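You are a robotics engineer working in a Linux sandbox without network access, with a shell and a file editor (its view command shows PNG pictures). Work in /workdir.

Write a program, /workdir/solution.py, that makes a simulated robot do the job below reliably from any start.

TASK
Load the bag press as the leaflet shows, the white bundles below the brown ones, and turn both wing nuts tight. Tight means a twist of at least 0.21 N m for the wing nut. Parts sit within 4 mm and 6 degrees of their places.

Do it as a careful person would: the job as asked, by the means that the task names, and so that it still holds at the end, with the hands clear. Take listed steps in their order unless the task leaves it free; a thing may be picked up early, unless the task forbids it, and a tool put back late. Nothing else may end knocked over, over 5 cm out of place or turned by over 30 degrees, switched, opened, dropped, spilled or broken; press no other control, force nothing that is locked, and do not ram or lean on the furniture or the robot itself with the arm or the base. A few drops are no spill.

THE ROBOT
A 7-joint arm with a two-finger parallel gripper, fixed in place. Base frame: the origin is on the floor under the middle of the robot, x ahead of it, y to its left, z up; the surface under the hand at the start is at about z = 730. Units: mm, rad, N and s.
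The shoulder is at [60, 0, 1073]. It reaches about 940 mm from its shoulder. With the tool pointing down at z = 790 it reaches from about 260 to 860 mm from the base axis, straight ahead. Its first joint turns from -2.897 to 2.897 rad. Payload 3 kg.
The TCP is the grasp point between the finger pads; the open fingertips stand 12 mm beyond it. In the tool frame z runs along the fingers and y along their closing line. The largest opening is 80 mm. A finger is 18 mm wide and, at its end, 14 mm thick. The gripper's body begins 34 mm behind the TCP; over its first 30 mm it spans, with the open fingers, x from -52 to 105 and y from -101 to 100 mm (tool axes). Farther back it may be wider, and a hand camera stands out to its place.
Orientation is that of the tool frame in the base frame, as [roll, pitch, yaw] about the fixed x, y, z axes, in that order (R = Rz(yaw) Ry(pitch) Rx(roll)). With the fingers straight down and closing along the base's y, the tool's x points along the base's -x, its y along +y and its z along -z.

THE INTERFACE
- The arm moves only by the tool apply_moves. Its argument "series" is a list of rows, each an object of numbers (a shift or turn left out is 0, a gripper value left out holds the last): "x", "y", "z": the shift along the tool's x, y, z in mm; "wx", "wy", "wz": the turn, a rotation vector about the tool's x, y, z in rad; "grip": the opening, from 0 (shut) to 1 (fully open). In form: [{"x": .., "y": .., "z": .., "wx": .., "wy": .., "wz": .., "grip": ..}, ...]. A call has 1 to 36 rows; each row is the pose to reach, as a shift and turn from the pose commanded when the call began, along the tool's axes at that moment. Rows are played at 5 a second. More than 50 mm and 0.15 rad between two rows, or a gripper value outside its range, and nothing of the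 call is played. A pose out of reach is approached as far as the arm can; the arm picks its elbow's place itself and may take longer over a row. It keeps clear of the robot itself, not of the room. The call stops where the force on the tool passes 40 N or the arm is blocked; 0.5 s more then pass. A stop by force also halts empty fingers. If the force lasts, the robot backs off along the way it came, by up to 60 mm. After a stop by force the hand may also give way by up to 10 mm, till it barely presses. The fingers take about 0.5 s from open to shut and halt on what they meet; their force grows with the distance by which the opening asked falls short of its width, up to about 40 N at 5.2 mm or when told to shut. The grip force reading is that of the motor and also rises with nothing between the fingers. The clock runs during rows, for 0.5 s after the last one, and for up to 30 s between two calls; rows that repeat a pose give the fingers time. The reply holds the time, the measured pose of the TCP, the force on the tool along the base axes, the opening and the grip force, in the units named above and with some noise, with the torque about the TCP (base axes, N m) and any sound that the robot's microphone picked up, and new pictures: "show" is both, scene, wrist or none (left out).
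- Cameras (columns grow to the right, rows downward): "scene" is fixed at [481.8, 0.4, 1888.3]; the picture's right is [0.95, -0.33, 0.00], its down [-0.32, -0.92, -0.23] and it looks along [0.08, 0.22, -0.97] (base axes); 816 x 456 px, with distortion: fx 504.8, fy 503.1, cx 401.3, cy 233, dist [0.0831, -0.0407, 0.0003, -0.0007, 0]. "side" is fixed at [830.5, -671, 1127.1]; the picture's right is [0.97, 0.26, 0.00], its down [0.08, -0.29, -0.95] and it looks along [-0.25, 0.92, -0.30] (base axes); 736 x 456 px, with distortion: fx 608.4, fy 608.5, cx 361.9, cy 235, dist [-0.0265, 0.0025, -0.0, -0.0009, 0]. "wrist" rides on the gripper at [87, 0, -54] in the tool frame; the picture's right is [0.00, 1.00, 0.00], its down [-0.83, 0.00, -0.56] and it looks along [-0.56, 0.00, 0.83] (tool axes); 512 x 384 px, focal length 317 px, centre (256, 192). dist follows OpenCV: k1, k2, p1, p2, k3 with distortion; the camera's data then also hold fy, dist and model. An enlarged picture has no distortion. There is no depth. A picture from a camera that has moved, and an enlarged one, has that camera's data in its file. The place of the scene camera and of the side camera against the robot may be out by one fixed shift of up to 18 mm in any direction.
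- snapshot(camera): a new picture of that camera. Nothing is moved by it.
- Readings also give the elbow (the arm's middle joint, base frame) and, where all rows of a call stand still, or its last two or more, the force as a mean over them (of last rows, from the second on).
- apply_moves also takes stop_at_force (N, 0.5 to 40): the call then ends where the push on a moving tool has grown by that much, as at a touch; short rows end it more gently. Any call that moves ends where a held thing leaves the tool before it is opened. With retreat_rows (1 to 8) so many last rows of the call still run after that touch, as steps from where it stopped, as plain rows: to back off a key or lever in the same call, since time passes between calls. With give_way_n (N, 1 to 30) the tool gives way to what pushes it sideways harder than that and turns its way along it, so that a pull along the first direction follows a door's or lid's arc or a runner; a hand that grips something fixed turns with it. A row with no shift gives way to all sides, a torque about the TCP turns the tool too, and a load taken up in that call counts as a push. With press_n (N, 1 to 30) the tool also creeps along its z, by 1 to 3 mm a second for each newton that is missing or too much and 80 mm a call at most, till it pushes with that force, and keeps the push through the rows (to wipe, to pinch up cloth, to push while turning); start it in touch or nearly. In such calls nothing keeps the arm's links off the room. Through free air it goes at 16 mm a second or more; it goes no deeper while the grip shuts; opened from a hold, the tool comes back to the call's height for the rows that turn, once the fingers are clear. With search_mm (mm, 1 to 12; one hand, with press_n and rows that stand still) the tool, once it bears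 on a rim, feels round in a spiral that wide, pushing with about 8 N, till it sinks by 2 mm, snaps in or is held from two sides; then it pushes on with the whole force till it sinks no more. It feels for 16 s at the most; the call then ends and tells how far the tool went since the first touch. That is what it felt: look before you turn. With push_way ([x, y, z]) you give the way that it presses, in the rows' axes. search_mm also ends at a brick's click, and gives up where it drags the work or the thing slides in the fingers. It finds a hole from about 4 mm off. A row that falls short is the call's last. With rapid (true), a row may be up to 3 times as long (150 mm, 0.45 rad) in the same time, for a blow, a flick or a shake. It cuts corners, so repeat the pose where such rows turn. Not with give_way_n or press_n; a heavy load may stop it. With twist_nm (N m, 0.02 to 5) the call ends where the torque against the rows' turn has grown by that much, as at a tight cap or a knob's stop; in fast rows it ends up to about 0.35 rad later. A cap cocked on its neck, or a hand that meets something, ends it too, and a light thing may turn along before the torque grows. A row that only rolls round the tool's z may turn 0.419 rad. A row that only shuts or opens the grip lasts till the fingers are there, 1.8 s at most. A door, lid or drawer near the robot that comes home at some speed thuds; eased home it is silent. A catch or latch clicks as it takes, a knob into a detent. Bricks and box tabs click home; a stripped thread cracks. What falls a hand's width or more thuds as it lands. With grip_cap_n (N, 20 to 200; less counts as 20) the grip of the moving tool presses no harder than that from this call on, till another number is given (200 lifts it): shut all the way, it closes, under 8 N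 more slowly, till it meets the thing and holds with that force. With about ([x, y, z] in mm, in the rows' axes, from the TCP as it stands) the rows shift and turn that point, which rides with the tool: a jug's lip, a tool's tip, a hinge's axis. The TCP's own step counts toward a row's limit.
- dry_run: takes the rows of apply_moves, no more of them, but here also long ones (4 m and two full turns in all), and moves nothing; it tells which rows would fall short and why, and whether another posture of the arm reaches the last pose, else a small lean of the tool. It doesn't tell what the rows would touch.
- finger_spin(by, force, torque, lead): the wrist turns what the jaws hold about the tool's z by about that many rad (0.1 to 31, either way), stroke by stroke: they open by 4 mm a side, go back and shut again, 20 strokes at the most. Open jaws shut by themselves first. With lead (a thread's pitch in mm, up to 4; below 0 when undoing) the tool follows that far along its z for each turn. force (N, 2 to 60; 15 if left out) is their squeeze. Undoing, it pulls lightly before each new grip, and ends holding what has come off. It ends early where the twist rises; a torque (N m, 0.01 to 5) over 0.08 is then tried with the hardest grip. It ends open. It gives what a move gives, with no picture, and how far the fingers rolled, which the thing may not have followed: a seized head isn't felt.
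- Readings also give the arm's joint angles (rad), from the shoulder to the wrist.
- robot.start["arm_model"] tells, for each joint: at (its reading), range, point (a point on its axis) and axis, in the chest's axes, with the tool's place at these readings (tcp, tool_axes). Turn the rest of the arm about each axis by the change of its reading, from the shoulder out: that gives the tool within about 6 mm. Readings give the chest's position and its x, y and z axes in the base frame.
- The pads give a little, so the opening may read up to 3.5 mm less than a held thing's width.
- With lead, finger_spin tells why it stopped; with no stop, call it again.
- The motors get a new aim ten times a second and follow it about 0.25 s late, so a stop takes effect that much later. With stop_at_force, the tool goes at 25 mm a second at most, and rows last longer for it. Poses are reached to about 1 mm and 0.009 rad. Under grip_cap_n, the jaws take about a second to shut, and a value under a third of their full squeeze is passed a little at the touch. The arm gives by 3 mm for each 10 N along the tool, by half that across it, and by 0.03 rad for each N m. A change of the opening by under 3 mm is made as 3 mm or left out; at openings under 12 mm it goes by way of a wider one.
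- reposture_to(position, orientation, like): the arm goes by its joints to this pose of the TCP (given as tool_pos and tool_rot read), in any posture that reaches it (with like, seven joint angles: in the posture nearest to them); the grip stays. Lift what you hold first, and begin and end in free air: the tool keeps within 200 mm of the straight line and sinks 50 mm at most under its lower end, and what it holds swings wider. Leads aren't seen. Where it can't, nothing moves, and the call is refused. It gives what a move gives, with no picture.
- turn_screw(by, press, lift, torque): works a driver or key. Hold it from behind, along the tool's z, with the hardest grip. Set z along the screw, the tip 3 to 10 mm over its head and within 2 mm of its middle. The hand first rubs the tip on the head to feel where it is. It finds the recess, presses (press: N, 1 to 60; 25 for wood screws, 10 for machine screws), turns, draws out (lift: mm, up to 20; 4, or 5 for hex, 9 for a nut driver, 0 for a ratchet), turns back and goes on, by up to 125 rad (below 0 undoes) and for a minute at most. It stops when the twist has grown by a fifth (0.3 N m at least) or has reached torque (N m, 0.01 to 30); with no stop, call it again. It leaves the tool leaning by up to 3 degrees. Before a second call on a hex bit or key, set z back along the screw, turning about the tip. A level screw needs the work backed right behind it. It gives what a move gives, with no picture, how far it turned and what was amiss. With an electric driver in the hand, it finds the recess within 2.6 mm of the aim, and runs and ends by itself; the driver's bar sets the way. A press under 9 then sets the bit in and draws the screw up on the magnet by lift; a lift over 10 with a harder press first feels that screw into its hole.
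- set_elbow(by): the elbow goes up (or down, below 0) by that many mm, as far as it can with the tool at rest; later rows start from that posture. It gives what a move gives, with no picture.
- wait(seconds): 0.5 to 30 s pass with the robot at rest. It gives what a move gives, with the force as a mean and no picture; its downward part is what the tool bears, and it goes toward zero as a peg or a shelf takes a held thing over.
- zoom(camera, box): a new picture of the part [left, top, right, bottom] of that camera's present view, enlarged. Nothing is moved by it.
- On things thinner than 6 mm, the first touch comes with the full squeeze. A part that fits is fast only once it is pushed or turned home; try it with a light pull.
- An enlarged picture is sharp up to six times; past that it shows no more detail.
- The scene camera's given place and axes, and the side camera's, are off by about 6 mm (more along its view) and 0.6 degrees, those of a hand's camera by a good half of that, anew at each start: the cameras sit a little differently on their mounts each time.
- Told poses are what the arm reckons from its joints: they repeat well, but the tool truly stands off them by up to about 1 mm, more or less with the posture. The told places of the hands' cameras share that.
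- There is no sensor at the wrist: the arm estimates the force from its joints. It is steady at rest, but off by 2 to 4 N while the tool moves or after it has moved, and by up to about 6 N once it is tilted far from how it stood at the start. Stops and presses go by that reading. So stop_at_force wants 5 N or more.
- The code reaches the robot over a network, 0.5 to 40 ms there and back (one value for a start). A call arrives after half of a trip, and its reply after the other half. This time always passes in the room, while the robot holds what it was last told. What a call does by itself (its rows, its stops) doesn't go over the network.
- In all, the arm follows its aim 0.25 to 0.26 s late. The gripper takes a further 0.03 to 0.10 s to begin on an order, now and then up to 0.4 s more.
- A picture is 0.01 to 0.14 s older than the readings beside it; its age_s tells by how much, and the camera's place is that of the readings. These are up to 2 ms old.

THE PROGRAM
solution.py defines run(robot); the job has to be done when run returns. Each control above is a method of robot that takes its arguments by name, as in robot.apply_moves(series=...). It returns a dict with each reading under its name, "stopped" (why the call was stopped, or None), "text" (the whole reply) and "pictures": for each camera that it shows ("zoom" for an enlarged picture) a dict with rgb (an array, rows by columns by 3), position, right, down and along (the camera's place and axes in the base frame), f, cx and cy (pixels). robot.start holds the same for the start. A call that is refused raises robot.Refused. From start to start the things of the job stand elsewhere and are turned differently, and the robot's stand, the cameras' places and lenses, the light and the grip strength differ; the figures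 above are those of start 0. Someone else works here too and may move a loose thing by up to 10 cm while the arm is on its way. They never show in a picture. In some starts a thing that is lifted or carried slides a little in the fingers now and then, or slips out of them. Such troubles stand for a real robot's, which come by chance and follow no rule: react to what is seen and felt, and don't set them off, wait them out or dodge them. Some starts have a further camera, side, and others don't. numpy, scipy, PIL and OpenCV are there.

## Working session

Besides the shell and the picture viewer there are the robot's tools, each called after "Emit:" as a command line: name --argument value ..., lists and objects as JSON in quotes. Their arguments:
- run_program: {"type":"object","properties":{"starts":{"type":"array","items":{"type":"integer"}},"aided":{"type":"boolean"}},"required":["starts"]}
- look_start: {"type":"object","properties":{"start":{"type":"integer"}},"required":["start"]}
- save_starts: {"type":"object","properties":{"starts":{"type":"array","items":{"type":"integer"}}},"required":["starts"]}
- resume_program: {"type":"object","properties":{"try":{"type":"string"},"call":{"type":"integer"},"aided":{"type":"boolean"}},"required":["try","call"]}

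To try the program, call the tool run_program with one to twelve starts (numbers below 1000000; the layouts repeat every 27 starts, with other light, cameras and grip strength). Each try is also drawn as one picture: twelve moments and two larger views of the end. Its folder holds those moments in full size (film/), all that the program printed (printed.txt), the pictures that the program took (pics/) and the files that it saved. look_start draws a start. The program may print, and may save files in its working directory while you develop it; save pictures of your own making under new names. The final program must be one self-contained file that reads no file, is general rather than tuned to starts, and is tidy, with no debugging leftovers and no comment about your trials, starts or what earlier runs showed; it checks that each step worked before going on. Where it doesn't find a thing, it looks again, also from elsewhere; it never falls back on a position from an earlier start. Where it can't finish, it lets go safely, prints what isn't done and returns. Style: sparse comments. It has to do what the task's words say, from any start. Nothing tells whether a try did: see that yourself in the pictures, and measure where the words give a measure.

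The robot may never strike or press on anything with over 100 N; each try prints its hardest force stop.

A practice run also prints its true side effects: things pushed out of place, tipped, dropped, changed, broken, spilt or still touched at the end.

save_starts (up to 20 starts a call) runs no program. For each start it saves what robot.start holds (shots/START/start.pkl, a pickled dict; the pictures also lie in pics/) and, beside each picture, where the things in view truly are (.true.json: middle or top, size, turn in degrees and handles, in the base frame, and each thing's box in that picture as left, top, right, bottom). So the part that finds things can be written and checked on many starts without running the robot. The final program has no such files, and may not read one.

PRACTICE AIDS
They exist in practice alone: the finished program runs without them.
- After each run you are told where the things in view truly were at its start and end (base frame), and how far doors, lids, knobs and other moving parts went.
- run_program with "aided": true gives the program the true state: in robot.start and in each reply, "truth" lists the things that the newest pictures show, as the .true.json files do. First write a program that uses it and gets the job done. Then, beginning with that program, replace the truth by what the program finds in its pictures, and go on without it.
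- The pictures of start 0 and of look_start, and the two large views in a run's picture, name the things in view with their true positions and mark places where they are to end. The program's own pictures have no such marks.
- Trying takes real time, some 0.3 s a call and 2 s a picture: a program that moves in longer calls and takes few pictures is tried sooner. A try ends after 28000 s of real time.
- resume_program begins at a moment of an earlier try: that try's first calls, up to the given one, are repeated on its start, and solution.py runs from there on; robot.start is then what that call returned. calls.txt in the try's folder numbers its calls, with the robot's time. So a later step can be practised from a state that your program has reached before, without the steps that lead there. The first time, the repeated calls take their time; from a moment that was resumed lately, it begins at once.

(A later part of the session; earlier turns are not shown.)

```bash
cd /workdir; cat src/f_room.py src/g_plan.py src/h_hand.py
```

```text
# ---------------------------------------------------------------- room for the hand

def skin(low, high, gap):
    """Points on the faces of a box."""
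    points = np.array(list(product(*(np.linspace(a, b, math.ceil((b - a) / gap) + 1) for a, b in zip(low, high)))))
    return points[((points == low) | (points == high)).any(1)]


def skin_of(kind, gap=12):
    x, y, z = SIZES[kind]
    return skin((-x / 2, -y / 2, 0), (x / 2, y / 2, z), gap)


BODY = np.vstack([skin((-52, -101, -110), (52, 101, -34), 11), skin((52, -50, -90), (105, 50, -42), 11),
                  skin((105, -50, -90), (117, 50, -60), 12), skin((-50, -50, -260), (50, 50, -110), 13)])
FINGER = np.vstack([skin((-9, 0, -11), (9, 14, 12), 5), skin((-10, 0, -34), (10, 26, -11), 7)])
LEAFLET_LEAN = radians(27)


def fingers(opening):
    one = FINGER + [0, opening / 2, 0]
    return np.vstack([one, one * [1, -1, 1]])


def tip_depth(pitch):
    """How far the fingertips stand under the TCP."""
    return 12 * math.cos(pitch) + 9 * abs(math.sin(pitch))


def box_of(thing):
    """The middle and the half sizes."""
    if thing.kind == "leaflet":
        return thing.pose.nudged([0, -6, 0, -LEAFLET_LEAN, 0, 0]) @ frame(0, 80, 150), np.array([222, 80, 160])
    half = np.array(SIZES[thing.kind]) / 2
    return thing.pose @ frame(z=half[2]), half


def middle_of(thing):
    return box_of(thing)[0].p


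def gap_to(points, thing):
    middle, half = box_of(thing)
    x, y, z = (np.abs(middle.local(points)) - half).T
    return np.maximum(np.maximum(x, y), z).min()


def clearance(points, things):
    return min((gap_to(points, thing) for thing in things), default=math.inf)


class Room:
    """What is known of the table. The parts of the press are posed in the frame of its bed."""

    def __init__(self):
        self.things = []
        self.bed = None
        self.parts = [Thing("bed", frame()), Thing("stud", frame(-STUD_X)), Thing("stud", frame(STUD_X))]
        self.area = None

    def of(self, *kinds):
        return [thing for thing in self.things if thing.kind in kinds]

    def press(self):
        return [Thing(part.kind, self.bed @ part.pose) for part in self.parts] if self.bed else []

    def obstacles(self, but=None):
        sure = [thing for thing in self.things if thing.kind != "metal" or thing.score > 0.3]
        return [thing for thing in sure if thing is not but] + self.press()

    def top(self):
        """The height of the stack over the table."""
        return sum(SIZES[part.kind][2] for part in self.parts if part.kind in COLOUR_OF)

    def stud(self, end):
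        return self.bed.place([end * STUD_X, 0, STUD_HEIGHT])

    def seat(self, end):
        """Where the stud leaves the stack."""
        return self.bed.place([end * STUD_X, 0, self.top()])

    def forget(self, thing):
        self.things = [other for other in self.things if other is not thing]

    def add(self, thing):
        """It takes the place of what was thought to lie there."""
        def replaced(old):
            if old.kind == "leaflet" or (old.kind in COLOUR_OF) != (thing.kind in COLOUR_OF):
                return False
            if thing.kind in COLOUR_OF:
                return over(thing, old.pose.p, 5)
            return length((middle_of(old) - middle_of(thing))[:2]) < 24

        self.things = [old for old in self.things if not replaced(old)] + [thing]

    def spare(self, tool, opening, but=None):
        """The room that the hand has left at this pose, beyond a margin."""
        body = tool.place(BODY)
        return min(clearance(tool.place(fingers(opening)), self.obstacles(but)) - 1.5,
                   clearance(body, self.obstacles()) - 5, body[:, 2].min() - TABLE - 4)

    def hidden(self, point, eye):
        """Whether the press stands between the two."""
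        ray = (eye - point) / length(eye - point)
        return clearance(point + np.outer(np.arange(0, min(400, length(eye - point)), 5), ray), self.press()) < 1

    def floors(self, point):
        """The heights at which a small thing may lie here."""
        floors = [TABLE]
        for thing in self.of(*COLOUR_OF) + self.press():
            if thing.kind in COLOUR_OF and over(thing, point, 3):
                floors.append(thing.pose.p[2] + SIZES[thing.kind][2] + RIB_HEIGHT * (thing.kind == "rest"))
        return floors

    def mark_area(self, plan):
        """The table is free between the things on it, and beyond them as far as it is seen to be bare."""
        slabs = self.of(*COLOUR_OF) + self.press()[:1]
        corners = np.vstack([slab.pose.place(skin_of(slab.kind, 300)) for slab in slabs])
        hull = np.zeros(plan.seen.shape, np.uint8)
        cv2.fillConvexPoly(hull, cv2.convexHull(np.int32((corners - plan.points[0, 0])[:, :2] / plan.grain)), 1)
        beyond = plan.depth(1 - hull)
        bare = (cv2.blur(plan.maps["table"], (11, 11)) > 0.4) | (beyond < 45)
        area = np.uint8(hull | (beyond < 130) & (plan.depth(bare) > 80))
        outline = max(cv2.findContours(area, cv2.RETR_EXTERNAL, cv2.CHAIN_APPROX_SIMPLE)[0], key=cv2.contourArea)
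        self.area = np.float32(outline * plan.grain + plan.points[0, 0, :2])

    def inside(self, point):
        """How far the point lies within that area."""
        return cv2.pointPolygonTest(self.area, (float(point[0]), float(point[1])), True)


# ---------------------------------------------------------------- planning

CARRY = TABLE + 195


@dataclass
class Grasp:
    tool: Pose
    opening: float
    width: tuple
    pitch: float = 0.0


class Planner:
    def __init__(self, arm, camera, room):
        self.arm, self.chain, self.camera, self.room = arm, arm.chain, camera, room

    def reaches(self, *poses):
        return all(self.chain.solve(pose) is not None for pose in poses)

    def roll_to(self, pose):
        return abs(self.chain.roll_of(pose) - self.arm.joints[6])

    def best(self, options, but, enough=4.0, least=0.0):
        """Of (cost, grasp) pairs, the cheapest grasp that is in reach and has room; a tight one costs more."""
        rated = []
        for cost, grasp in sorted(options, key=lambda pair: pair[0]):
            if rated and cost >= min(rated)[0]:
                break
            spare = self.chain.slack(grasp.tool) / 2 - 0.5
            if spare >= least:
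                spare = min(spare, self.room.spare(grasp.tool, grasp.opening, but))
            if spare >= least and self.reaches(grasp.tool, grasp.tool.lifted_to(CARRY)):
                rated.append((cost + 5 * max(0, enough - spare), len(rated), grasp))
        return min(rated)[2] if rated else None

    def route(self, goal, load):
        """An arc to the goal; by way of the near side of the table where the direct one is tight."""
        start, chain = self.arm.aim, self.chain
        cloud, things = np.vstack([BODY[::3], load]), self.room.of("leaflet")
        path = self.arm.sweep(start, goal)
        tight = min(20, *(clearance(pose.place(cloud), things) for pose in (start, goal))) - 1
        if all(clearance(pose.place(cloud), things) > tight and chain.solve(pose, 0.03) is not None for pose in path):
            return path
        near = [Pose(chain.polar(chain.azimuth(pose.p), min(chain.radius(pose.p), 540), max(pose.p[2], CARRY)),
                     hand_at(chain.azimuth(pose.p) + pi - chain.roll_of(pose))) for pose in (start, goal)]
        stops = [start, *near, goal]
        return [pose for a, b in zip(stops, stops[1:]) for pose in self.arm.sweep(a, b)]

    def viewpoints(self, point, angles=(), ahead=0.0):
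        """Poses with the point in sight of the hand's camera, at these headings first."""
        chain = self.chain
        azimuth, z = chain.azimuth(point), max(CARRY, point[2] + 170)
        poses = sorted((Pose(at_height(point + ahead * way(a), z), hand_at(a)) for a in angles), key=self.roll_to)
        near = chain.polar(azimuth, min(chain.radius(point), 775), z)
        poses += [Pose(near, hand_at(azimuth + radians(turn))) for turn in (180, 250, 110, 300, 215, 145, 360)]
        for pose in poses:
            clear = self.room.spare(pose, 80) > 5 and not self.room.hidden(point, self.camera.pose_at(pose).p)
            if clear and self.reaches(pose):
                yield pose

    def slab_grasps(self, slab, shifts, pitches):
        width = (40, 56) if "bundle" in slab.kind else (52, 58.5)
        for end, shift, pitch, opening in product((0, pi), shifts, np.radians(pitches), (68, 62)):
            along = slab.pose @ frame(yaw=end)
            tool = Pose(along.place([-shift, 0, 1.5 + tip_depth(pitch)]), along.R @ hand_at(0, pitch))
            cost = 0.2 * abs(shift - 20) + 15 * abs(pitch) + 68 - opening + 0.3 * self.roll_to(tool)
            yield cost, Grasp(tool, opening, width, pitch)

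    def slab_grasp(self, slab, but, least=0.0):
        """The hand holds it off its middle, to fit between the studs with its camera."""
        shifts = (20, 30, 40, 0, -20, -40) if slab.kind == "beam" else (20, 30, 40)
        return self.best(self.slab_grasps(slab, shifts, [0]), but, least=least)

    def awkward_grasp(self, slab, but, least=0.0):
        """Any hold that will do to move a slab."""
        return self.best(self.slab_grasps(slab, range(-60, 61, 20), (0, 12, -12, 24, -24, 34)), but, least=least)

    def drag(self, slab, step=12):
        """A tool pose with the shut fingers on a slab, and shifts that slide it toward where it can be gripped."""
        room, others = self.room, self.room.obstacles(slab)
        top, outline = slab.pose.place([0, 0, SIZES[slab.kind][2]]), slab.pose.place(skin_of(slab.kind))
        tools = []
        for pitch, turn in product((0, 15, -15, 25, -25, 35), range(0, 360, 15)):
            R = hand_at(slab.pose.yaw + radians(turn), radians(pitch))
            tools.append(Pose(top - R @ [-9 * np.sign(pitch), 0, 12], R))

        def shift(node):
            return step * np.array([*node, 0])

        @cache
        def works(tool, node):
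            pose = tools[tool].shifted(shift(node))
            return self.chain.slack(pose) > 4 and room.spare(pose, 0, slab) > 0 and self.reaches(pose)

        tight = min(6, clearance(outline, others) - 1)
        edge = min(25, room.inside(slab.pose.p)) - 25
        queue, done, path = [(0.0, [(0, 0)])], set(), []
        while queue and queue[0][0] < 100:
            cost, nodes = heapq.heappop(queue)
            node = nodes[-1]
            if node in done:
                continue
            done.add(node)
            moved, gap = Thing(slab.kind, slab.pose.shifted(shift(node))), clearance(outline + shift(node), others)
            pressable = any(all(works(tool, node) for node in nodes[-2:]) for tool in range(len(tools)))
            if not pressable or gap < tight or room.inside(moved.pose.p) < edge:
                continue
            if len(nodes) > 1 and self.slab_grasp(moved, slab, least=5):
                path = nodes
                break
            if not path and self.awkward_grasp(moved, slab, least=2 * (len(nodes) > 1)):
                path = nodes
            for i, j in product((-1, 0, 1), repeat=2):
                more = math.hypot(i, j) * (1 + max(0, 18 - gap) / 8)
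                heapq.heappush(queue, (cost + more, nodes + [(node[0] + i, node[1] + j)]))
        legs = [len(list(takewhile(lambda node: works(tool, node), path[:14]))) for tool in range(len(tools))]
        return (tools[np.argmax(legs)], [shift(node) for node in path[1:max(legs)]]) if len(path) > 1 else None

    def washer_grasp(self, washer):
        """On the rest it lies on a rib, which the fingertips may only pass by its sides."""
        rests = [rest for rest in self.room.of("rest") if washer.pose.p[2] > TABLE + 12]
        along = rests[0].pose.yaw if rests else 0.0
        options = []
        for turn, pitch in product(range(0, 360, 10), np.radians([0, 8, -8, 15, -15])):
            askew = abs(wrap(turn - 90, 180)) * bool(rests)
            sunk = rests and askew <= 30
            R = hand_at(along + radians(turn), pitch)
            if sunk:
                tool = Pose(washer.pose.p + 2 * UP - 8 * R[:, 2], R)
            else:
                tool = Pose(washer.pose.p + 0.8 * UP - R @ [-7 * np.sign(pitch), 0, 12], R)
            cost = 5 * (not sunk) + 60 * abs(pitch) + 0.05 * askew + 0.3 * self.roll_to(tool)
            options.append((cost, Grasp(tool, 40, (26, 32), pitch)))
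        return self.best(options, washer)

    def over_nut(self, nut, point, angle, pitch):
        """With the fingertips just clear of what the nut lies on."""
        floor = underside(nut) if underside(nut) > TABLE + 5 else TABLE
        return Pose(at_height(point, floor + 1.6 + tip_depth(pitch)), hand_at(angle, pitch))

    def raising_grasp(self, nut, but):
        """A lying nut, by its wing tips and from its upper side."""
        options = []
        pitches = ((pi, 42), (pi, 35), (0, -26), (pi, 30), (0, -20)) if tilt_of(nut) < 1.75 else ((pi, 10), (0, -10))
        for turn, pitch in pitches:
            tool = self.over_nut(nut, nut.pose.place([0, 0, 19]), heading(nut.pose.R[:, 2]) + turn, radians(pitch))
            options.append((len(options), Grasp(tool, 62, (45, 52), radians(pitch))))
        return self.best(options, but, enough=2)

    def loose_grasp(self, nut):
        """Any hold that will do to move a nut."""
        span, outward = heading(nut.pose.R[:, 1]), way(self.chain.azimuth(nut.pose.p))
        options = []
        for turn, pitch, short in product(range(0, 360, 10), (0, 15, -15, 25, -28, 35, 44), (0, 8)):
            askew = abs(wrap(turn - 90, 180))
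            point = nut.pose.place([0, 0, 19 if askew < 20 else 11]) - short * outward
            tool = self.over_nut(nut, point, span + radians(turn), radians(pitch))
            cost = 0.2 * abs(pitch) + 0.3 * min(askew, 100 - askew) + 2 * short
            options.append((cost, Grasp(tool, 62 if askew < 70 else 46, (2, 54), radians(pitch))))
        return self.best(options, nut)

    def standing_grasp(self, nut):
        options = []
        for end in (0, pi):
            tool = Pose(nut.pose.place([0, 0, 19]), hand_at(nut.pose.yaw + end))
            options.append((self.roll_to(tool), Grasp(tool, 62, (45, 52))))
        return self.best(options, nut)

    def free_spots(self):
        """Places on the table with room around them, the handiest first."""
        chain, room = self.chain, self.room
        azimuth = chain.azimuth(room.bed.p)
        spots = [chain.polar(azimuth + radians(turn), radius, TABLE + 5)
                 for turn in range(-60, 61, 3) for radius in range(400, 751, 25)]
        rated = [(min(150, clearance(spot, room.obstacles())), spot) for spot in spots if room.inside(spot) > 25]
        rated.sort(key=lambda pair: 0.2 * abs(chain.radius(pair[1]) - 540) + 0.03 * length(pair[1] - self.arm.pose.p) - pair[0])
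        return [spot for gap, spot in rated if gap > 40]

    def setting_down(self, held, pitch, opening, suits=lambda thing: True):
        """A tool pose with this pitch that lays the held thing on a free spot, the fingertips just over the table."""
        cloud = skin_of(held.kind)
        for spot in self.free_spots():
            poses = [Pose(at_height(spot, TABLE + 1.6 + tip_depth(pitch)), hand_at(radians(turn), pitch))
                     for turn in range(0, 360, 15)]
            for tool in sorted(poses, key=self.roll_to):
                laid = Thing(held.kind, tool @ held.pose)
                if clearance(laid.pose.place(cloud), self.room.obstacles()) < 15 or self.room.inside(laid.pose.p) < 15:
                    continue
                easy = all(self.chain.solve(pose, 0.25) is not None for pose in (tool, tool.lifted_to(CARRY)))
                if easy and self.room.spare(tool.shifted(6 * UP), opening) > 0 and suits(laid):
                    return tool
        raise Trouble("no free place on the table")


# ---------------------------------------------------------------- moving and holding

class Hand:
    """held is posed in the tool frame."""

    def __init__(self, arm, plan, room):
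        self.arm, self.plan, self.room = arm, plan, room
        self.held = self.grasp = None

    def rise(self):
        if self.arm.aim.p[2] < CARRY - 2:
            self.arm.move(self.arm.aim.lifted_to(CARRY))

    def fly(self, goal, opening=None):
        """Goes to the goal, or to the carrying height over it."""
        self.rise()
        load = self.held.pose.place(skin_of(self.held.kind, 25)) if self.held else fingers(80)
        self.arm.travel(self.plan.route(goal.lifted_to(max(CARRY, goal.p[2])), load), opening)
        self.check_hold()

    def holds(self):
        low, high = self.grasp.width
        return low < self.arm.opening < high

    def check_hold(self):
        if self.held and not self.holds():
            raise Trouble(f"the {self.held.kind} slipped out")

    def hover(self, grasp, gap):
        self.fly(grasp.tool, grasp.opening)
        self.arm.settle(grasp.tool.shifted(gap * UP))

    def take(self, thing, grasp):
        """From the hover over it."""
        arm = self.arm
        if not arm.lower(grasp.tool.p[2], 8) and arm.pose.p[2] > grasp.tool.p[2] + 2:
            raise Trouble(f"the hand met something over the {thing.kind}")
        arm.grip(0, grip_cap_n=28 if "bundle" in thing.kind else 200)
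        self.grasp = grasp
        if not self.holds():
            arm.grip(grasp.opening)
            raise Trouble(f"the grip missed the {thing.kind}")
        self.room.forget(thing)
        pose = arm.pose.inverse() @ thing.pose
        self.held = Thing(thing.kind, pose.shifted([0, -middle_of(Thing(thing.kind, pose))[1], 0]))
        self.rise()
        self.check_hold()

    def release(self):
        self.arm.grip(min(80, max(self.grasp.opening, self.arm.opening + 14)))
        held, self.held = self.held, None
        return Thing(held.kind, self.arm.pose @ held.pose)

    def set_down(self, tool):
        self.fly(tool)
        self.arm.move(tool.shifted(30 * UP))
        self.check_hold()
        self.arm.lower(tool.p[2], 7)
        thing = self.release()
        self.room.add(thing)
        self.rise()
        return thing

    def drag(self, slab, tool, shifts):
        """Presses lightly on a slab and slides it a stretch."""
        arm = self.arm
        self.fly(tool, 0)
        arm.move(tool.shifted(15 * UP))
        arm.lower(tool.p[2] - 3, 6)
        if arm.pose.p[2] > tool.p[2] + 4:
            raise Trouble(f"the hand met something over the {slab.kind}")
        pressed = tool.lifted_to(min(arm.pose.p[2], tool.p[2]) - 2.5)
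        path = [pressed.shifted(shift) for a, b in zip([0 * UP] + shifts, shifts) for shift in ((a + b) / 2, b)]
        arm.play([pressed] + path + path[-1:])
        slab.pose = slab.pose.shifted(at_height(arm.pose.p - tool.p, 0))
        self.rise()
```

```bash
cd /workdir; cat src/i_eyes.py
```

```text
# ---------------------------------------------------------------- looking

def outline_of(kind):
    return {"washer": washer_outline, "nut": nut_outline}.get(kind, lambda eye: slab_outline(kind, eye))


def stands(nut):
    return tilt_of(nut) < radians(25)


def lies_level(nut):
    """With both wing tips at one height."""
    return tilt_of(nut) > radians(78) and abs(nut.pose.R[2, 1]) < 0.15


class Eyes:
    def __init__(self, robot, hand):
        self.hand, self.arm, self.plan, self.room = hand, hand.arm, hand.plan, hand.room
        self.chain, self.wrist = self.arm.chain, self.plan.camera
        self.scene = Camera(robot, "scene")
        first = View(robot.start["pictures"]["scene"])
        self.middle = first.on_level(first.middle, TABLE)
        self.table_tone = None

    def park(self, other_side=False):
        """Takes the arm out of the scene camera's way."""
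        middle = self.chain.azimuth(self.room.bed.p if self.room.bed else self.middle)
        side = -1 if (middle > 0) != other_side else 1
        azimuth = np.clip(middle + side * radians(82), -radians(105), radians(105))
        self.hand.fly(Pose(self.chain.polar(azimuth, 340, TABLE + 350), hand_at(azimuth + pi)), 80)

    def wanted(self):
        """How many of each slab lie about."""
        placed = [part.kind for part in self.room.press()]
        return {kind: (ORDER.count(kind) or 1) - placed.count(kind) for kind in COLOUR_OF}

    def likely(self, view):
        return lambda thing: (260 < self.chain.radius(thing.pose.p) < 960
                              and not self.room.hidden(middle_of(thing), view.pose.p))

    def read_scene(self, view):
        room, likely = self.room, self.likely(view)
        slabs = find_all_slabs(view, self.middle, 900, 3, self.wanted(), likely)
        for slab in slabs:
            slab.pose = fit_slab(view, slab.kind, slab.pose)[0].lifted_to(TABLE)
        room.things = (find_leaflet(view, self.middle) or room.of("leaflet")) + slabs
        room.things += filter(likely, find_metal(view, self.middle, 900, 2, room.things + room.press()))

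    def survey(self, other_side=False):
        self.park(other_side)
        view = self.scene.snapshot()
        self.read_scene(view)
        return view

    def slabs_in(self, view, middle):
        found = []
        for slab in find_all_slabs(view, middle, 330, 2, self.wanted(), self.likely(view)):
            pose, share = fit_slab(view, slab.kind, slab.pose)
            if share > 0.5:
                found.append(Thing(slab.kind, pose.lifted_to(TABLE), share))
        return found

    def look_around(self, point, turn=pi):
        """A wide look with the hand's camera."""
        room = self.room
        angles = [self.chain.azimuth(point) + turn]
        for pose in islice(self.plan.viewpoints(at_height(point, TABLE + 120), angles, 90), 1):
            self.hand.fly(pose, 80)
            view = self.wrist.snapshot()
            for slab in self.slabs_in(view, point):
                room.add(slab)
            for thing in filter(self.likely(view), find_metal(view, point, 300, 1.25, room.things + room.press())):
                if clearance(middle_of(thing), room.of("washer", "nut")) > 8:
                    room.add(thing)

    def get_bearings(self):
        """Finds the press and the parts, and calibrates both cameras on them."""
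        room = self.room
        room.bed = None
        for other_side in (False, True, False):
            scene = self.survey(other_side)
            if not room.of("bed"):
                continue
            rough = room.of("bed")[0].pose
            azimuth = self.chain.azimuth(rough.p)
            self.hand.fly(Pose(at_height(rough.p, TABLE + 290), hand_at(azimuth + pi)), 80)
            beds = find_slabs(self.wrist.snapshot(), "bed", rough.p, 300, 2, 1)
            if beds:
                break
        else:
            raise Trouble("the press isn't to be found")
        seen = [thing for thing in room.things if thing.kind in COLOUR_OF]
        room.forget(room.of("bed")[0])
        room.bed = beds[0].pose
        pairs = [(rough.p, room.bed.p)]
        for view in self.calibrate():
            pairs[0] = rough.p, room.bed.p
            self.table_tone = view.table_tone()
            for slab, old in product(self.slabs_in(view, room.bed.p), seen):
                if slab.kind == old.kind and length(slab.pose.p - room.bed.p - old.pose.p + rough.p) < 20:
                    pairs.append((old.pose.p, slab.pose.p))
        self.register(scene, pairs)
        self.read_scene(self.scene.corrected(scene))
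        room.mark_area(Plan(scene, room.bed.p, 1000, TABLE, 4))

    def register(self, view, pairs):
        """Shifts, turns and raises the scene camera so that it sees things where they were measured."""
        seen, measured = (np.array([complex(*p[:2]) for p in side]) for side in zip(*pairs))
        a, b = seen - seen.mean(), measured - measured.mean()
        gain = (np.vdot(a, b) + 1e4) / (np.vdot(a, a) + 1e4)
        eye, R = view.told.p, yawed(np.angle(gain))
        foot = measured.mean() + gain * (complex(*eye[:2]) - seen.mean())
        self.scene.base = Pose(np.array([foot.real, foot.imag, TABLE + abs(gain) * (eye[2] - TABLE)]) - R @ eye, R)

    def along_bed(self):
        """Both headings, the handier first."""
        bed = self.room.bed
        return sorted((bed.yaw, bed.yaw + pi), key=lambda angle: self.plan.roll_to(Pose(bed.p, hand_at(angle))))

    def calibrate(self):
        """Looks at the bed and its studs from opposite sides; gives the wide views."""
        arm, room, wrist = self.arm, self.room, self.wrist
        views, offsets = [], []

        def look(end, view):
            views.append((end, view))
            offsets.append(view.told.p - (arm.pose @ wrist.eye).p)

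        for turn in (pi, 0):
            self.hand.fly(Pose(at_height(room.bed.p, TABLE + 290), hand_at(self.chain.azimuth(room.bed.p) + turn)))
            look(0, wrist.snapshot())
        self.adjust(views, 12)
        for angle in self.along_bed():
            for end in (-1, 1):
                tip = room.stud(end)
                self.hand.fly(Pose(tip + 60 * UP - 45 * way(angle), hand_at(angle)))
                look(end, wrist.zoom(tip, 22))
                arm.move(Pose(tip + 22 * UP, hand_at(angle)))
                look(end, wrist.zoom(tip, 22))
        wrist.base = frame(*-np.mean(offsets, axis=0))
        for reach in (12, 3, 2):
            miss = self.adjust(views, reach)
        if miss > 1:
            raise Trouble("the hand's camera couldn't be calibrated")
        return [wrist.corrected(view) for end, view in views if not end]

    def adjust(self, views, reach):
        """Fits the bed's pose and the camera's mount to all the views; gives the usual miss in mm."""
        bed, wrist = self.room.bed, self.wrist
        corners = skin_of("bed", 300)[1::2]
        sightings = []
        for end, view in views:
            wrist.corrected(view)
            if end:
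                points = np.array([[end * STUD_X, 0, STUD_HEIGHT]])
                seen = fit_stud(view, self.room.stud(end), reach)[0].p[None]
            else:
                reaches = np.maximum(reach * np.array([1, 0.75, 0.5, 0.35, 0.25, 0.15]), 1.5)
                pose, _ = fit_pose([view], outline_of("bed"), bed, [5, 5, 5, 0.02, 0.02, 0.03], reaches)
                points, seen = corners, pose.place(corners)
            rays = view.pose.local(seen)
            sightings.append((wrist.base @ view.told, points, rays[:, :2] / rays[:, 2:], 0.3 if end else 0.6))
        spread = np.array([30, 30, 0.7, 0.2, 4, 4, 5, 0.01, 0.01, 0.01])

        def poses(x):
            return bed.lifted_to(TABLE) @ frame(*x[:4]), frame().nudged(x[4:])

        def misses(x):
            placed, mount = poses(x)
            parts = [x / spread]
            for told, points, rays, error in sightings:
                local = (told @ mount).local(placed.place(points))
                parts.append((local[:, :2] - rays * local[:, 2:]).ravel() / error)
            return np.concatenate(parts)

        fit = least_squares(misses, np.zeros(10), x_scale=spread, loss="soft_l1", f_scale=2)
        self.room.bed, wrist.mount = poses(fit.x)
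        return 0.3 * float(np.median(np.abs(fit.fun[10:])))

    def over_stud(self, end, angle, radius):
        tip = self.room.stud(end)
        self.hand.fly(Pose(tip + 65 * UP - 45 * way(angle), hand_at(angle)), 80)
        return self.wrist.zoom(tip, radius)

    def stud_tip(self, end, angle):
        pose, share = fit_stud(self.over_stud(end, angle, 18), self.room.stud(end), 8)
        return pose.p if share > 0.4 else None

    def find_bed(self):
        """For when the press has been moved."""
        room = self.room
        angle = self.along_bed()[0]
        self.hand.fly(Pose(at_height(room.bed.p + 40 * way(angle), TABLE + 380), hand_at(angle)), 80)
        view = self.wrist.snapshot()
        guesses = [room.bed @ frame(yaw=radians(turn)) for turn in range(-44, 45, 2)]
        pose, share = fit_slab(view, "bed", search_edges(view, outline_of("bed"), guesses, 120, 2)[0][1])
        if share > 0.5:
            room.bed = pose.lifted_to(room.bed.p[2])

    def find_studs(self):
        """Measures again where the press stands."""
        room = self.room
        for _ in range(2):
            angle = self.along_bed()[0]
            a, b = (self.stud_tip(end, angle) for end in (-1, 1))
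            if a is not None and b is not None and abs(length(b - a) - 2 * STUD_X) < 2:
                room.bed = Pose(at_height((a + b) / 2, room.bed.p[2]), yawed(heading(b - a)))
                return
            self.find_bed()
        raise Trouble("the studs aren't to be seen")

    def find_stud(self, end):
        """The same, for work at one stud."""
        room = self.room
        for angle in self.along_bed():
            tip = self.stud_tip(end, angle)
            if tip is not None:
                room.bed = room.bed.shifted(tip - room.stud(end))
                return
            self.find_bed()
        raise Trouble("the stud isn't to be seen")

    def look_along(self, slab, skip=0):
        top = slab.pose.place([0, 0, SIZES[slab.kind][2]])
        angles = slab.pose.yaw, slab.pose.yaw + pi
        for pose in islice(self.plan.viewpoints(top + UP, angles, SIZES[slab.kind][0] / 2 - 50), skip, None):
            self.hand.fly(pose, 80)
            return self.wrist.snapshot()
        raise Trouble(f"no place to look at the {slab.kind} from")

    def measure_slab(self, slab):
        """Looks till it is found where it was expected; None if it isn't there."""
        room, failures = self.room, 0
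        for _ in range(4):
            found = self.slabs_in(self.look_along(slab, failures), slab.pose.p)
            for thing in found:
                room.add(thing)
            near = [thing for thing in found if thing.kind == slab.kind and length(thing.pose.p - slab.pose.p) < 150]
            if not near:
                failures += 1
                if failures == 2:
                    break
                continue
            room.forget(slab)
            expected, slab = slab.pose, min(near, key=lambda thing: length(thing.pose.p - slab.pose.p))
            if length(slab.pose.p - expected.p) < 20 and abs(wrap(slab.pose.yaw - expected.yaw, pi)) < 0.15:
                return slab
        room.forget(slab)
        return None

    def identify(self, view, place):
        """The washer or nut near that place, if there is one."""
        point, floors = middle_of(place), self.room.floors(place.pose.p)
        base = min(floors, key=lambda z: abs(z - place.pose.p[2]))
        things = [Thing("nut", *fit_nut(view, point, 25, base)), Thing("washer", *fit_washer(view, point, 25, floors))]
        things = [thing for thing in things if thing.score > 0.5 and greyness(view, thing, self.table_tone) > 0.45]
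        return max(things, key=lambda thing: thing.score, default=None)

    def measure_metal(self, place):
        """Tells a washer from a nut, and measures it from two sides; None if it is neither."""
        room, thing, views = self.room, place, []
        room.forget(place)
        for pose in self.plan.viewpoints(middle_of(place) + 15 * UP):
            if views and pose.apart(self.arm.pose)[1] < 0.5:
                continue
            self.hand.fly(pose, 80)
            views.append(self.wrist.zoom(middle_of(thing), 50))
            if len(views) == 2:
                break
            thing = self.identify(views[0], place)
            if not thing:
                return None
        if not views:
            return None
        spread = [3, 3, 3, 0.15, 0.15, 0.15 * (thing.kind == "nut")]
        thing.pose, thing.score = fit_pose(views, outline_of(thing.kind), thing.pose, spread, [4, 3, 2, 1.5, 1, 0.8])
        if tilt_of(thing) < radians(6):
            thing.pose = frame(*thing.pose.p, thing.pose.yaw)
        # Depth is the least certain, so the part is slid along the line of sight onto what it lies on.
        rise = min(np.array(room.floors(middle_of(thing))) - underside(thing), key=abs)
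        sight = np.mean([view.pose.p for view in views], axis=0) - middle_of(thing)
        if abs(rise) < 5.5:
            thing.pose = thing.pose.shifted(sight * rise / sight[2])
        room.add(thing)
        return thing

    def check(self, thing):
        """A last look from close above."""
        if thing.kind in COLOUR_OF:
            pose, share = fit_slab(self.wrist.snapshot(), thing.kind, thing.pose)
        else:
            view, spread = self.wrist.zoom(middle_of(thing), 32), [1.5, 1.5, 1.5, 0.03, 0.03, 0.03]
            pose, share = fit_pose([view], outline_of(thing.kind), thing.pose, spread, [3, 2.5, 2, 1.5, 1, 0.7])
        if share < 0.4 or length(pose.p - thing.pose.p) > 3.5:
            raise Trouble(f"the {thing.kind} isn't where it was")

    def in_hand(self):
        """Measures how the held thing sits in the fingers, where it may have slid or tilted."""
        held, tool = self.hand.held, self.arm.pose
        if held.kind in COLOUR_OF:
            view, spread, reaches = self.wrist.snapshot(), [0, 1, 3, 0, 0.08, 0.02], [4, 3, 2, 1.2, 0.8, 0.5]
        else:
            tilt = 0.1 if held.kind == "washer" else 0.01
            view, spread, reaches = self.wrist.zoom(tool.p, 28), [2, 2, 2, tilt, tilt, 0], [2.5, 2, 1.5, 1, 0.7, 0.5]
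        slides = [frame().nudged([0, 0, z, 0, pitch, 0]) for z, pitch in ((0, 0), (3, 0), (-3, 0), (0, 0.1), (0, -0.1))]
        fits = [fit_pose([view], outline_of(held.kind), tool @ slide @ held.pose, spread, reaches) for slide in slides]
        pose, share = max(fits, key=lambda pair: pair[1] - 0.04 * (pair is not fits[0]))
        if share > (0.55 if held.kind == "nut" else 0.75):
            held.pose = tool.inverse() @ pose
        return share

    def top_slab(self, kind):
        """A new slab of this kind on the stack, if there is one."""
        expected = self.room.bed @ frame(z=self.room.top())
        view = self.look_along(Thing(kind, expected))
        guesses = [expected @ frame(yaw=radians(turn)) for turn in range(-30, 31, 2)]
        _, pose = search_edges(view, outline_of(kind), guesses, 30, 1.2)[0]
        pose, _ = fit_pose([view], outline_of(kind), pose, [4, 4, 1, 0, 0, 0.03], [3, 2, 1.5, 1.2])

        def cross_edges(eye):
            points, tangents = slab_outline(kind, eye)
            across = np.abs(tangents[:, 0]) < 1
            return points[across], tangents[across]

        _, share = fit_pose([view], cross_edges, pose, [0.1, 0, 0, 0, 0, 0], [1.2])
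        return Thing(kind, pose, share) if share > 0.52 else None

    def washer_on(self, end):
        seat = self.room.seat(end)
        view = self.over_stud(end, self.along_bed()[0], 36)
        pose, share = fit_washer(view, seat, 6, [seat[2]])
        return share > 0.5 and length(pose.p - seat) < 4

    def nut_on(self, end):
        """The nut on a stud, if there is one."""
        room = self.room
        tip = room.stud(end)
        view = self.over_stud(end, self.chain.azimuth(tip) + pi + 1.5, 40)
        guesses = [frame(*tip[:2], room.seat(end)[2] + 3, radians(turn)) for turn in range(0, 180, 6)]
        nut = Thing("nut", *best_fit(view, nut_outline, guesses, 8, 0.5, [2, 2, 0, 0, 0, 0.1], 3))
        if nut.score < 0.4 or greyness(view, nut, self.table_tone) < 0.45:
            return None
        room.bed = room.bed.shifted(at_height(nut.pose.p - tip, 0))
        return nut
```

```bash
cd /workdir; cat src/j_job.py; cat dev/trace.py
```

```text
# ---------------------------------------------------------------- the job

TWIST = 0.42
LEAD = 1.5
ATTEMPTS = 8


class Job:
    """lost is where the hand last missed or lost a part."""

    def __init__(self, robot):
        self.arm, self.room = Arm(robot), Room()
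        self.chain = self.arm.chain
        self.plan = Planner(self.arm, HandCamera(self.arm), self.room)
        self.hand = Hand(self.arm, self.plan, self.room)
        self.eyes = Eyes(robot, self.hand)
        self.lost = None

    def steps(self):
        """Each has a name, an action and a test of its outcome."""
        yield "finding the press", self.eyes.get_bearings, None
        for number, kind in enumerate(ORDER, 1):
            yield f"layer {number} ({kind})", partial(self.lay_slab, kind), partial(self.slab_laid, kind)
        for number, end in enumerate((-1, 1), 1):
            yield f"washer {number}", partial(self.put_washer, end), partial(self.eyes.washer_on, end)
        for number, end in enumerate((-1, 1), 1):
            yield f"wing nut {number}", partial(self.put_nut, end), partial(self.eyes.nut_on, end)
        yield "tightening the wing nuts", self.tighten, None

    def attempt(self, action, test):
        self.lost, reason = None, "it didn't pass its check"
        for _ in range(ATTEMPTS):
            try:
                action()
                if not test:
                    return
            except Trouble as trouble:
                reason = trouble
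                self.recover()
            with suppress(Trouble):
                if test and test():
                    return
        raise Trouble(reason)

    def recover(self):
        """Ends with the hand empty and up; what it held goes back where it was taken."""
        arm, hand = self.arm, self.hand
        with suppress(Trouble):
            if hand.held and hand.holds():
                hand.set_down(hand.grasp.tool)
        if hand.held and hand.holds():
            arm.lower(TABLE + 16, 7)
            hand.release()
        hand.held, self.lost = None, at_height(arm.pose.p, TABLE)
        with suppress(Trouble):
            hand.rise()
        arm.grip(80)

    def searches(self, near):
        """Ever wider ways to look for a part."""
        eyes, room = self.eyes, self.room
        if near is not None:
            eyes.look_around(near)
        yield
        yield eyes.survey()
        azimuth = self.chain.azimuth(room.bed.p)
        for turn, radius in product(range(-54, 55, 27), (400, 620)):
            point = self.chain.polar(azimuth + radians(turn), radius, TABLE)
            if room.inside(point) > -120:
                yield eyes.look_around(point)
        for turn in (0, pi / 2, -pi / 2):
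            yield eyes.look_around(room.bed.p, turn)
        yield eyes.survey(other_side=True)

    def find_slab(self, kind):
        """One that fell comes first, since it may lie on other parts."""
        def order(slab):
            if self.lost is not None:
                return 0, length(slab.pose.p - self.lost)
            return not self.plan.slab_grasp(slab, slab), self.chain.radius(slab.pose.p)

        for _ in self.searches(self.lost):
            for place in sorted(self.room.of(kind), key=order):
                slab = self.eyes.measure_slab(place)
                if slab:
                    return slab
        raise Trouble(f"no {kind} is to be found")

    def find_metal(self, kind, grasp_for):
        room, tried = self.room, []
        rests = room.of("rest")

        def odds(thing):
            on_rest = any(over(rest, thing.pose.p, 5) for rest in rests)
            off_table = max(0, -room.inside(thing.pose.p))
            return thing.kind == kind, off_table < 100, on_rest == (kind == "washer"), thing.score - off_table / 200

        near = rests[0].pose.p if self.lost is None and kind == "washer" and rests and not room.of(kind) else self.lost
        for _ in self.searches(near):
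            for place in sorted(room.of(kind, "metal"), key=odds, reverse=True):
                if sum(length((place.pose.p - point)[:2]) < 20 for point in tried) < 2:
                    tried.append(place.pose.p)
                    thing = self.eyes.measure_metal(place)
                    if thing and thing.kind == kind and grasp_for(thing):
                        return thing
        raise Trouble(f"no {kind} is to be found within reach")

    def pick(self, thing, grasp):
        if not grasp:
            raise Trouble(f"there is no room to get at the {thing.kind}")
        self.hand.hover(grasp, 42 if thing.kind in COLOUR_OF else 32)
        self.eyes.check(thing)
        self.hand.take(thing, grasp)

    def pick_slab(self, kind):
        """One that is hard to get at is first slid or moved to a handier place."""
        hand, plan = self.hand, self.plan
        slab = self.find_slab(kind)
        for _ in range(8):
            grasp = plan.slab_grasp(slab, slab)
            if grasp:
                return self.pick(slab, grasp)
            slide = plan.drag(slab)
            if slide:
                hand.drag(slab, *slide)
            else:
                grasp = plan.awkward_grasp(slab, slab)
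                self.pick(slab, grasp)
                tool = plan.setting_down(hand.held, grasp.pitch, 70, lambda laid: plan.slab_grasp(laid, None, 3))
                slab = hand.set_down(tool)
            slab = self.eyes.measure_slab(slab) or self.find_slab(kind)
        raise Trouble(f"the {kind} can't be brought into reach")

    def hold_over(self, targets, gap):
        """Brings the held thing over the handiest target, gap above the studs; gives the tool's pose at the target."""
        held = self.hand.held
        targets = [target for target in targets if self.plan.reaches(target @ held.pose.inverse())]
        if not targets:
            raise Trouble("the press is out of reach")
        target = min(targets, key=lambda target: self.plan.roll_to(target @ held.pose.inverse()))
        self.hand.fly(target @ held.pose.inverse())
        if "bundle" not in held.kind:
            self.eyes.in_hand()
        tool = target @ held.pose.inverse()
        self.arm.settle(tool.shifted((self.room.stud(1)[2] + gap - target.p[2]) * UP))
        return tool

    def put_down(self, z, margin):
        self.arm.lower(z, 8)
        self.hand.check_hold()
        if self.arm.pose.p[2] > z + margin:
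            raise Trouble(f"the {self.hand.held.kind} doesn't go down")
        self.hand.release()
        self.hand.rise()

    def lay_slab(self, kind):
        room = self.room
        askew = [slab for slab in room.of(kind) if over(room.press()[0], slab.pose.p, 0) and slab.pose.p[2] > TABLE + 5]
        if askew:
            room.forget(askew[0])
            self.pick(askew[0], self.plan.slab_grasp(askew[0], None))
        else:
            self.pick_slab(kind)
        tool = self.hold_over([room.bed @ frame(z=room.top(), yaw=end) for end in (0, pi)], 4)
        self.put_down(tool.p[2] - 2, 7 if "bundle" in kind else 5)

    def slab_laid(self, kind):
        room = self.room
        self.eyes.find_studs()
        slab = self.eyes.top_slab(kind)
        if not slab:
            return False
        pose = room.bed.inverse() @ slab.pose
        if length(pose.p[:2]) > (2.4 if "bundle" in kind else 3.5) or abs(wrap(pose.yaw, pi)) > radians(2.5):
            room.add(slab)
            return False
        room.things = [thing for thing in room.things if not over(slab, thing.pose.p, 0)]
        room.parts.append(Thing(kind, frame(z=room.top())))
        return True

    def put_washer(self, end):
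        self.eyes.find_stud(end)
        washer = self.find_metal("washer", self.plan.washer_grasp)
        self.pick(washer, self.plan.washer_grasp(washer))
        tool = self.hold_over([Pose(self.room.seat(end), yawed(radians(turn))) for turn in range(0, 360, 15)], 3)
        self.put_down(tool.p[2] + 1, 4)

    def raise_nut(self, nut, grasp):
        """Tips a nut up as far as the hand can; one that leans on its wings is only laid flat."""
        hand = self.hand
        self.pick(nut, grasp)
        turn = tilt_of(nut) - radians(88) if tilt_of(nut) > radians(100) else radians(75)
        pitch = np.clip(grasp.pitch - np.sign(grasp.pitch) * turn, radians(-28), radians(45))
        tool = self.plan.setting_down(hand.held, pitch, 64)
        return hand.set_down(tool.shifted(max(0, TABLE - underside(Thing("nut", tool @ hand.held.pose))) * UP))

    def stand_nut(self):
        """Gets a nut upright on the table, by way of a handier place where need be."""
        hand, plan = self.hand, self.plan
        nut = self.find_metal("nut", plan.loose_grasp)
        for _ in range(8):
            if stands(nut) and (grasp := plan.standing_grasp(nut)):
                return nut, grasp
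            if lies_level(nut) and (grasp := plan.raising_grasp(nut, nut)):
                nut = self.raise_nut(nut, grasp)
            else:
                grasp = plan.loose_grasp(nut)
                self.pick(nut, grasp)
                nut = hand.set_down(plan.setting_down(hand.held, grasp.pitch, 64, lambda laid: (
                    plan.standing_grasp(laid) if stands(laid) else plan.raising_grasp(laid, None))))
            self.lost = nut.pose.p
            nut = self.eyes.measure_metal(nut)
            if not nut or nut.kind != "nut":
                nut = self.find_metal("nut", plan.loose_grasp)
        raise Trouble("the nut won't stand")

    def start_nut(self, end):
        arm, hand, room = self.arm, self.hand, self.room
        self.eyes.find_stud(end)
        self.pick(*self.stand_nut())
        tip = room.stud(end)
        wound_back = hand_at(self.chain.azimuth(tip) + pi + 3.1)
        tool = self.hold_over([Pose(tip, yawed(heading(wound_back @ hand.held.pose.R[:, 0])))], 3)
        arm.lower(tool.p[2] - 4, 7)
        hand.check_hold()
        arm.roll(4.9, 0, 0.25, press_n=6)
        threaded = arm.pose
        arm.play([threaded.shifted(pull * UP) for pull in (1, 2, 3, 4, 4)])
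        if arm.pose.p[2] > threaded.p[2] + 1.4:
            raise Trouble("the nut doesn't take on the thread")
        arm.move(threaded.shifted(UP))
        hand.release()
        hand.rise()

    def put_nut(self, end):
        if not self.eyes.nut_on(end):
            self.start_nut(end)
        self.screw(end, 5, 0.4)

    def grip_hub(self):
        """Tries a little higher where the fingertips close on the washer."""
        arm = self.arm
        for _ in range(3):
            if 15 < arm.grip(0, grip_cap_n=200) < 24:
                return
            arm.grip(62)
            arm.move(arm.aim.shifted(2 * UP))
        raise Trouble("the grip missed the nut's hub")

    def screw(self, end, strokes, step):
        """Turns a nut by its hub, half a turn a stroke; tells whether it stood firm against the twist."""
        arm, chain = self.arm, self.chain
        nut = self.eyes.nut_on(end)
        if not nut:
            raise Trouble("the nut isn't on its stud")
        grip = at_height(nut.pose.p, self.room.seat(end)[2] + SIZES["washer"][2] + 14.5)
        tools = [Pose(grip, hand_at(nut.pose.yaw + side * pi / 2)) for side in (-1, 1)]
        tool = min(tools, key=lambda tool: (chain.solve(tool, 0.15) is None, chain.roll_of(tool)))
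        self.hand.fly(tool, 62)
        arm.settle(tool.shifted(28 * UP))
        if not arm.lower(grip[2], 8) and arm.pose.p[2] > grip[2] + 3:
            raise Trouble("the hand met something over the nut")
        for left in reversed(range(strokes)):
            self.grip_hub()
            start, idle = arm.joints[6], arm.reply["ft_torque"][2]
            angle = min(pi, chain.high[6] - 0.2 - start)
            sink = LEAD * angle / (2 * pi)
            free = arm.roll(angle, sink, step, twist_nm=TWIST)
            # The fingers slide about 0.6 rad on the hub before they bear on the wings.
            firm = not free and arm.joints[6] - start < 0.85 and arm.reply["ft_torque"][2] - idle > 0.27
            arm.grip(62)
            if not free or not left:
                break
            arm.roll(-pi, -sink, 0.41)
        self.hand.rise()
        return firm

    def tighten(self):
        """By turns, till both nuts stand firm one after the other."""
        before = False
        for end in (-1, 1) * 16:
            firm = self.screw(end, 1, 0.15)
            if firm and before:
                return
            before = firm
        raise Trouble("the nuts don't get tight")


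def run(robot):
    job = Job(robot)
    steps = list(job.steps())
    for done, (name, action, test) in enumerate(steps):
        try:
            job.attempt(action, test)
        except (Trouble, robot.Refused) as trouble:
            print(f"Stopped at {name}: {trouble}. Not done: {', '.join(step[0] for step in steps[done:])}.")
            break
    with suppress(Trouble, robot.Refused):
        job.recover()
        job.eyes.park()


# ======== dev trace
import traceback as _tb, time as _time, pickle as _pickle
_LOG=open('log.txt','w'); _D=[0]; _N=[0]; _P=[0]; _JOB=[None]; _TRUTH=[None]
def _f(x):
    if isinstance(x,Pose):
        e=Rotation.from_matrix(x.R)
        if x.R[2,2]<-.5: s='h%.1f/%.1f'%(math.degrees(x.yaw),math.degrees(math.asin(x.R[2,0])))
        else: s='%.1f/%.1f/%.1f'%tuple(e.as_euler('ZYX',degrees=True))
        return '<%.1f %.1f %.1f %s>'%(*x.p,s)
    if isinstance(x,Thing): return '%s%s%.2f'%(x.kind,_f(x.pose),x.score)
    if isinstance(x,Grasp): return 'G%s%d'%(_f(x.tool),x.opening)
    if isinstance(x,np.ndarray): return str(np.round(x,1).tolist()) if x.size<8 else 'arr'
    if isinstance(x,(list,tuple)): return '['+' '.join(_f(y) for y in x[:4])+(' +%d'%(len(x)-4) if len(x)>4 else '')+']'
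    if isinstance(x,(float,np.floating)): return '%.2f'%x
    if isinstance(x,(str,int,bool,np.bool_)) or x is None: return str(x)
    return '.'
def say(*a): _LOG.write('  '*_D[0]+' '.join(x if isinstance(x,str) else _f(x) for x in a)+'\n'); _LOG.flush()
def _wrap(owner,name,deep=True,after=None):
    fn=getattr(owner,name) if owner else globals()[name]
    def w(*a,**k):
        b=a[1:] if owner else a
        if deep: say('>',name,*b,'#%d'%_N[0]); _D[0]+=1
        try: r=fn(*a,**k)
        except Trouble as e:
            if deep: _D[0]-=1
            if not getattr(e,'said',0): say('!!',name,str(e)); e.said=1
            raise
        if deep: _D[0]-=1
        if not deep: say('=',name,*b,'->',r,*(after(a[0]) if after else ()))
        elif r is not None or after: say('<',name,r,*(after(a[0]) if after else ()))
        return r
    if owner: setattr(owner,name,w)
    else: globals()[name]=w
for _n in 'lay_slab slab_laid put_washer put_nut start_nut raise_nut stand_nut screw tighten recover pick hold_over'.split():
    if hasattr(Job,_n): _wrap(Job,_n)
for _n in 'take set_down drag'.split(): _wrap(Hand,_n)
for _n in 'get_bearings measure_slab measure_metal check'.split(): _wrap(Eyes,_n)
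for _n in 'top_slab nut_on slabs_in washer_on identify stud_tip'.split(): _wrap(Eyes,_n,False)
_wrap(Eyes,'adjust',False,lambda s:(s.room.bed,s.wrist.mount,s.wrist.base))
_wrap(Eyes,'register',False,lambda s:(s.scene.base,))
_wrap(Eyes,'look_around',False,lambda s:tuple(s.room.of('metal')))
_ih=Eyes.in_hand
def _ih2(s):
    a=s.hand.held.pose; r=_ih(s); say('= in_hand',s.hand.held.kind,s.hand.held.pose.p-a.p,np.degrees(turn_between(a.R,s.hand.held.pose.R)),r); return r
Eyes.in_hand=_ih2
def _after(name,who,show):
    fn=globals()[name]
    def w(*a):
        import sys
        r=fn(*a)
        if sys._getframe(1).f_code.co_name in who: say('.',name,show(r))
        return r
    globals()[name]=w
_after('fit_stud',['stud_tip'],lambda r:r[1]); _after('fit_washer',['washer_on','identify'],lambda r:r); _after('fit_nut',['identify'],lambda r:r); _after('best_fit',['nut_on'],lambda r:r); _after('greyness',['nut_on','<listcomp>','identify'],lambda r:r)
_pl=Arm.play
def _pl2(s,*a,**k):
    import sys
    r=_pl(s,*a,**k)
    if sys._getframe(1).f_code.co_name=='start_nut': say('= pull',*_st(s))
    return r
Arm.play=_pl2
_wrap(Eyes,'find_bed',False,lambda s:(s.room.bed,))
_wrap(Eyes,'find_studs',False,lambda s:(s.room.bed,))
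_wrap(Eyes,'read_scene',False,lambda s:tuple(s.room.things))
_st=lambda s:(s.pose,'F',np.array(s.reply['force']),'T',s.reply['ft_torque'][2],'op',s.opening,str(s.reply['stopped'] or '')[15:45])
for _n in 'lower roll grip'.split(): _wrap(Arm,_n,False,_st)
_wrap(Arm,'settle',False,lambda s:(s.pose,))
_wrap(Planner,'drag',False)
_fp=fit_pose
def fit_pose(views,outline,guess,spread,reaches):
    r=_fp(views,outline,guess,spread,reaches)
    import sys
    if sys._getframe(1).f_code.co_name=='check' or sys._getframe(2).f_code.co_name=='check': say('fit',guess.inverse()@r[0],r[1])
    return r
_NAME={'press bed':'bed','white bag bundle':'white bundle','brown bag bundle':'brown bundle','press board':'board','press beam':'beam','wing nut':'nut'}
class _Robot:
    def __init__(s,r): s._r=r; s.start=r.start; s.Refused=r.Refused
    def __getattr__(s,n):
        fn=getattr(s._r,n)
        def w(**k):
            o=fn(**k); _N[0]+=1
            if n in('snapshot','zoom'):
                say('pic #%d %s'%(_N[0],k['camera']))
                j=_JOB[0]; T=o.get('truth')
                import sys
                if T and sys._getframe(3).f_code.co_name=='nut_on':
                    m=j.arm.pose.p
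                    say('  truth stud',*[np.array(min((t for t in T if t['name']==x),key=lambda t:length(np.array(t['centre'])-m),default={'centre':[0]})['centre']) for x in('wing nut','washer')])
                if T and j and j.hand.held:
                    mine=j.arm.pose@j.hand.held.pose; m=middle_of(Thing(j.hand.held.kind,mine))
                    t=min(T,key=lambda t:length(np.array(t['centre'])-m)); say('  truth held',t['name'],(np.array(t['centre'])-m)@j.arm.pose.R,wrap(t['yaw']-math.degrees(mine.yaw),180),t['tilt'])
            if n=='reposture_to': say('reposture #%d'%_N[0])
            if o.get('stopped') and not(k.get('stop_at_force') or k.get('twist_nm')): say('STOP #%d'%_N[0],str(o['stopped']))
            for key in set(o)-set(s.start)-{'truth','mean force','stops so far',*[x for x in o if x.startswith('stopped')],"joints allow a turn about the tool's z of"}:
                if n=='apply_moves': say('key',key,str(o[key])[:80])
            return o
        return w
_init=Job.__init__
def _i(s,r): _init(s,r); _JOB[0]=s
Job.__init__=_i
_run=run
def run(robot):
    t=_time.process_time()
    try: _run(_Robot(robot))
    except Exception: say(_tb.format_exc()); print(_tb.format_exc()[-600:])
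    say('END calls',_N[0],'cpu',_time.process_time()-t,'time',_JOB[0].arm.reply['time_s'])
    print('calls',_N[0],'troubles:',' | '.join(l.strip()[3:].replace('stopped in row','row').split(';')[0][:60] for l in open('log.txt') if l.strip().startswith('!!'))[:500])
    if 'truth' in robot.start:
        T=robot.snapshot(camera='scene')['truth']; b=[t for t in T if t['name']=='press bed']
        if b:
            B=Pose(at_height(b[0]['centre'],0),yawed(radians(b[0]['yaw'])))
            say('FINAL',' '.join('%s(%.0f,%.0f,%.0f,%.0f)'%(_NAME.get(t['name'],t['name'])[:3],*B.local(t['centre']),wrap(t['yaw']-b[0]['yaw'],180)*(t['size'][0]>100)) for t in sorted(T,key=lambda t:t['centre'][2]) if t['name'] not in('press bed','washer rest','leaflet')))
```

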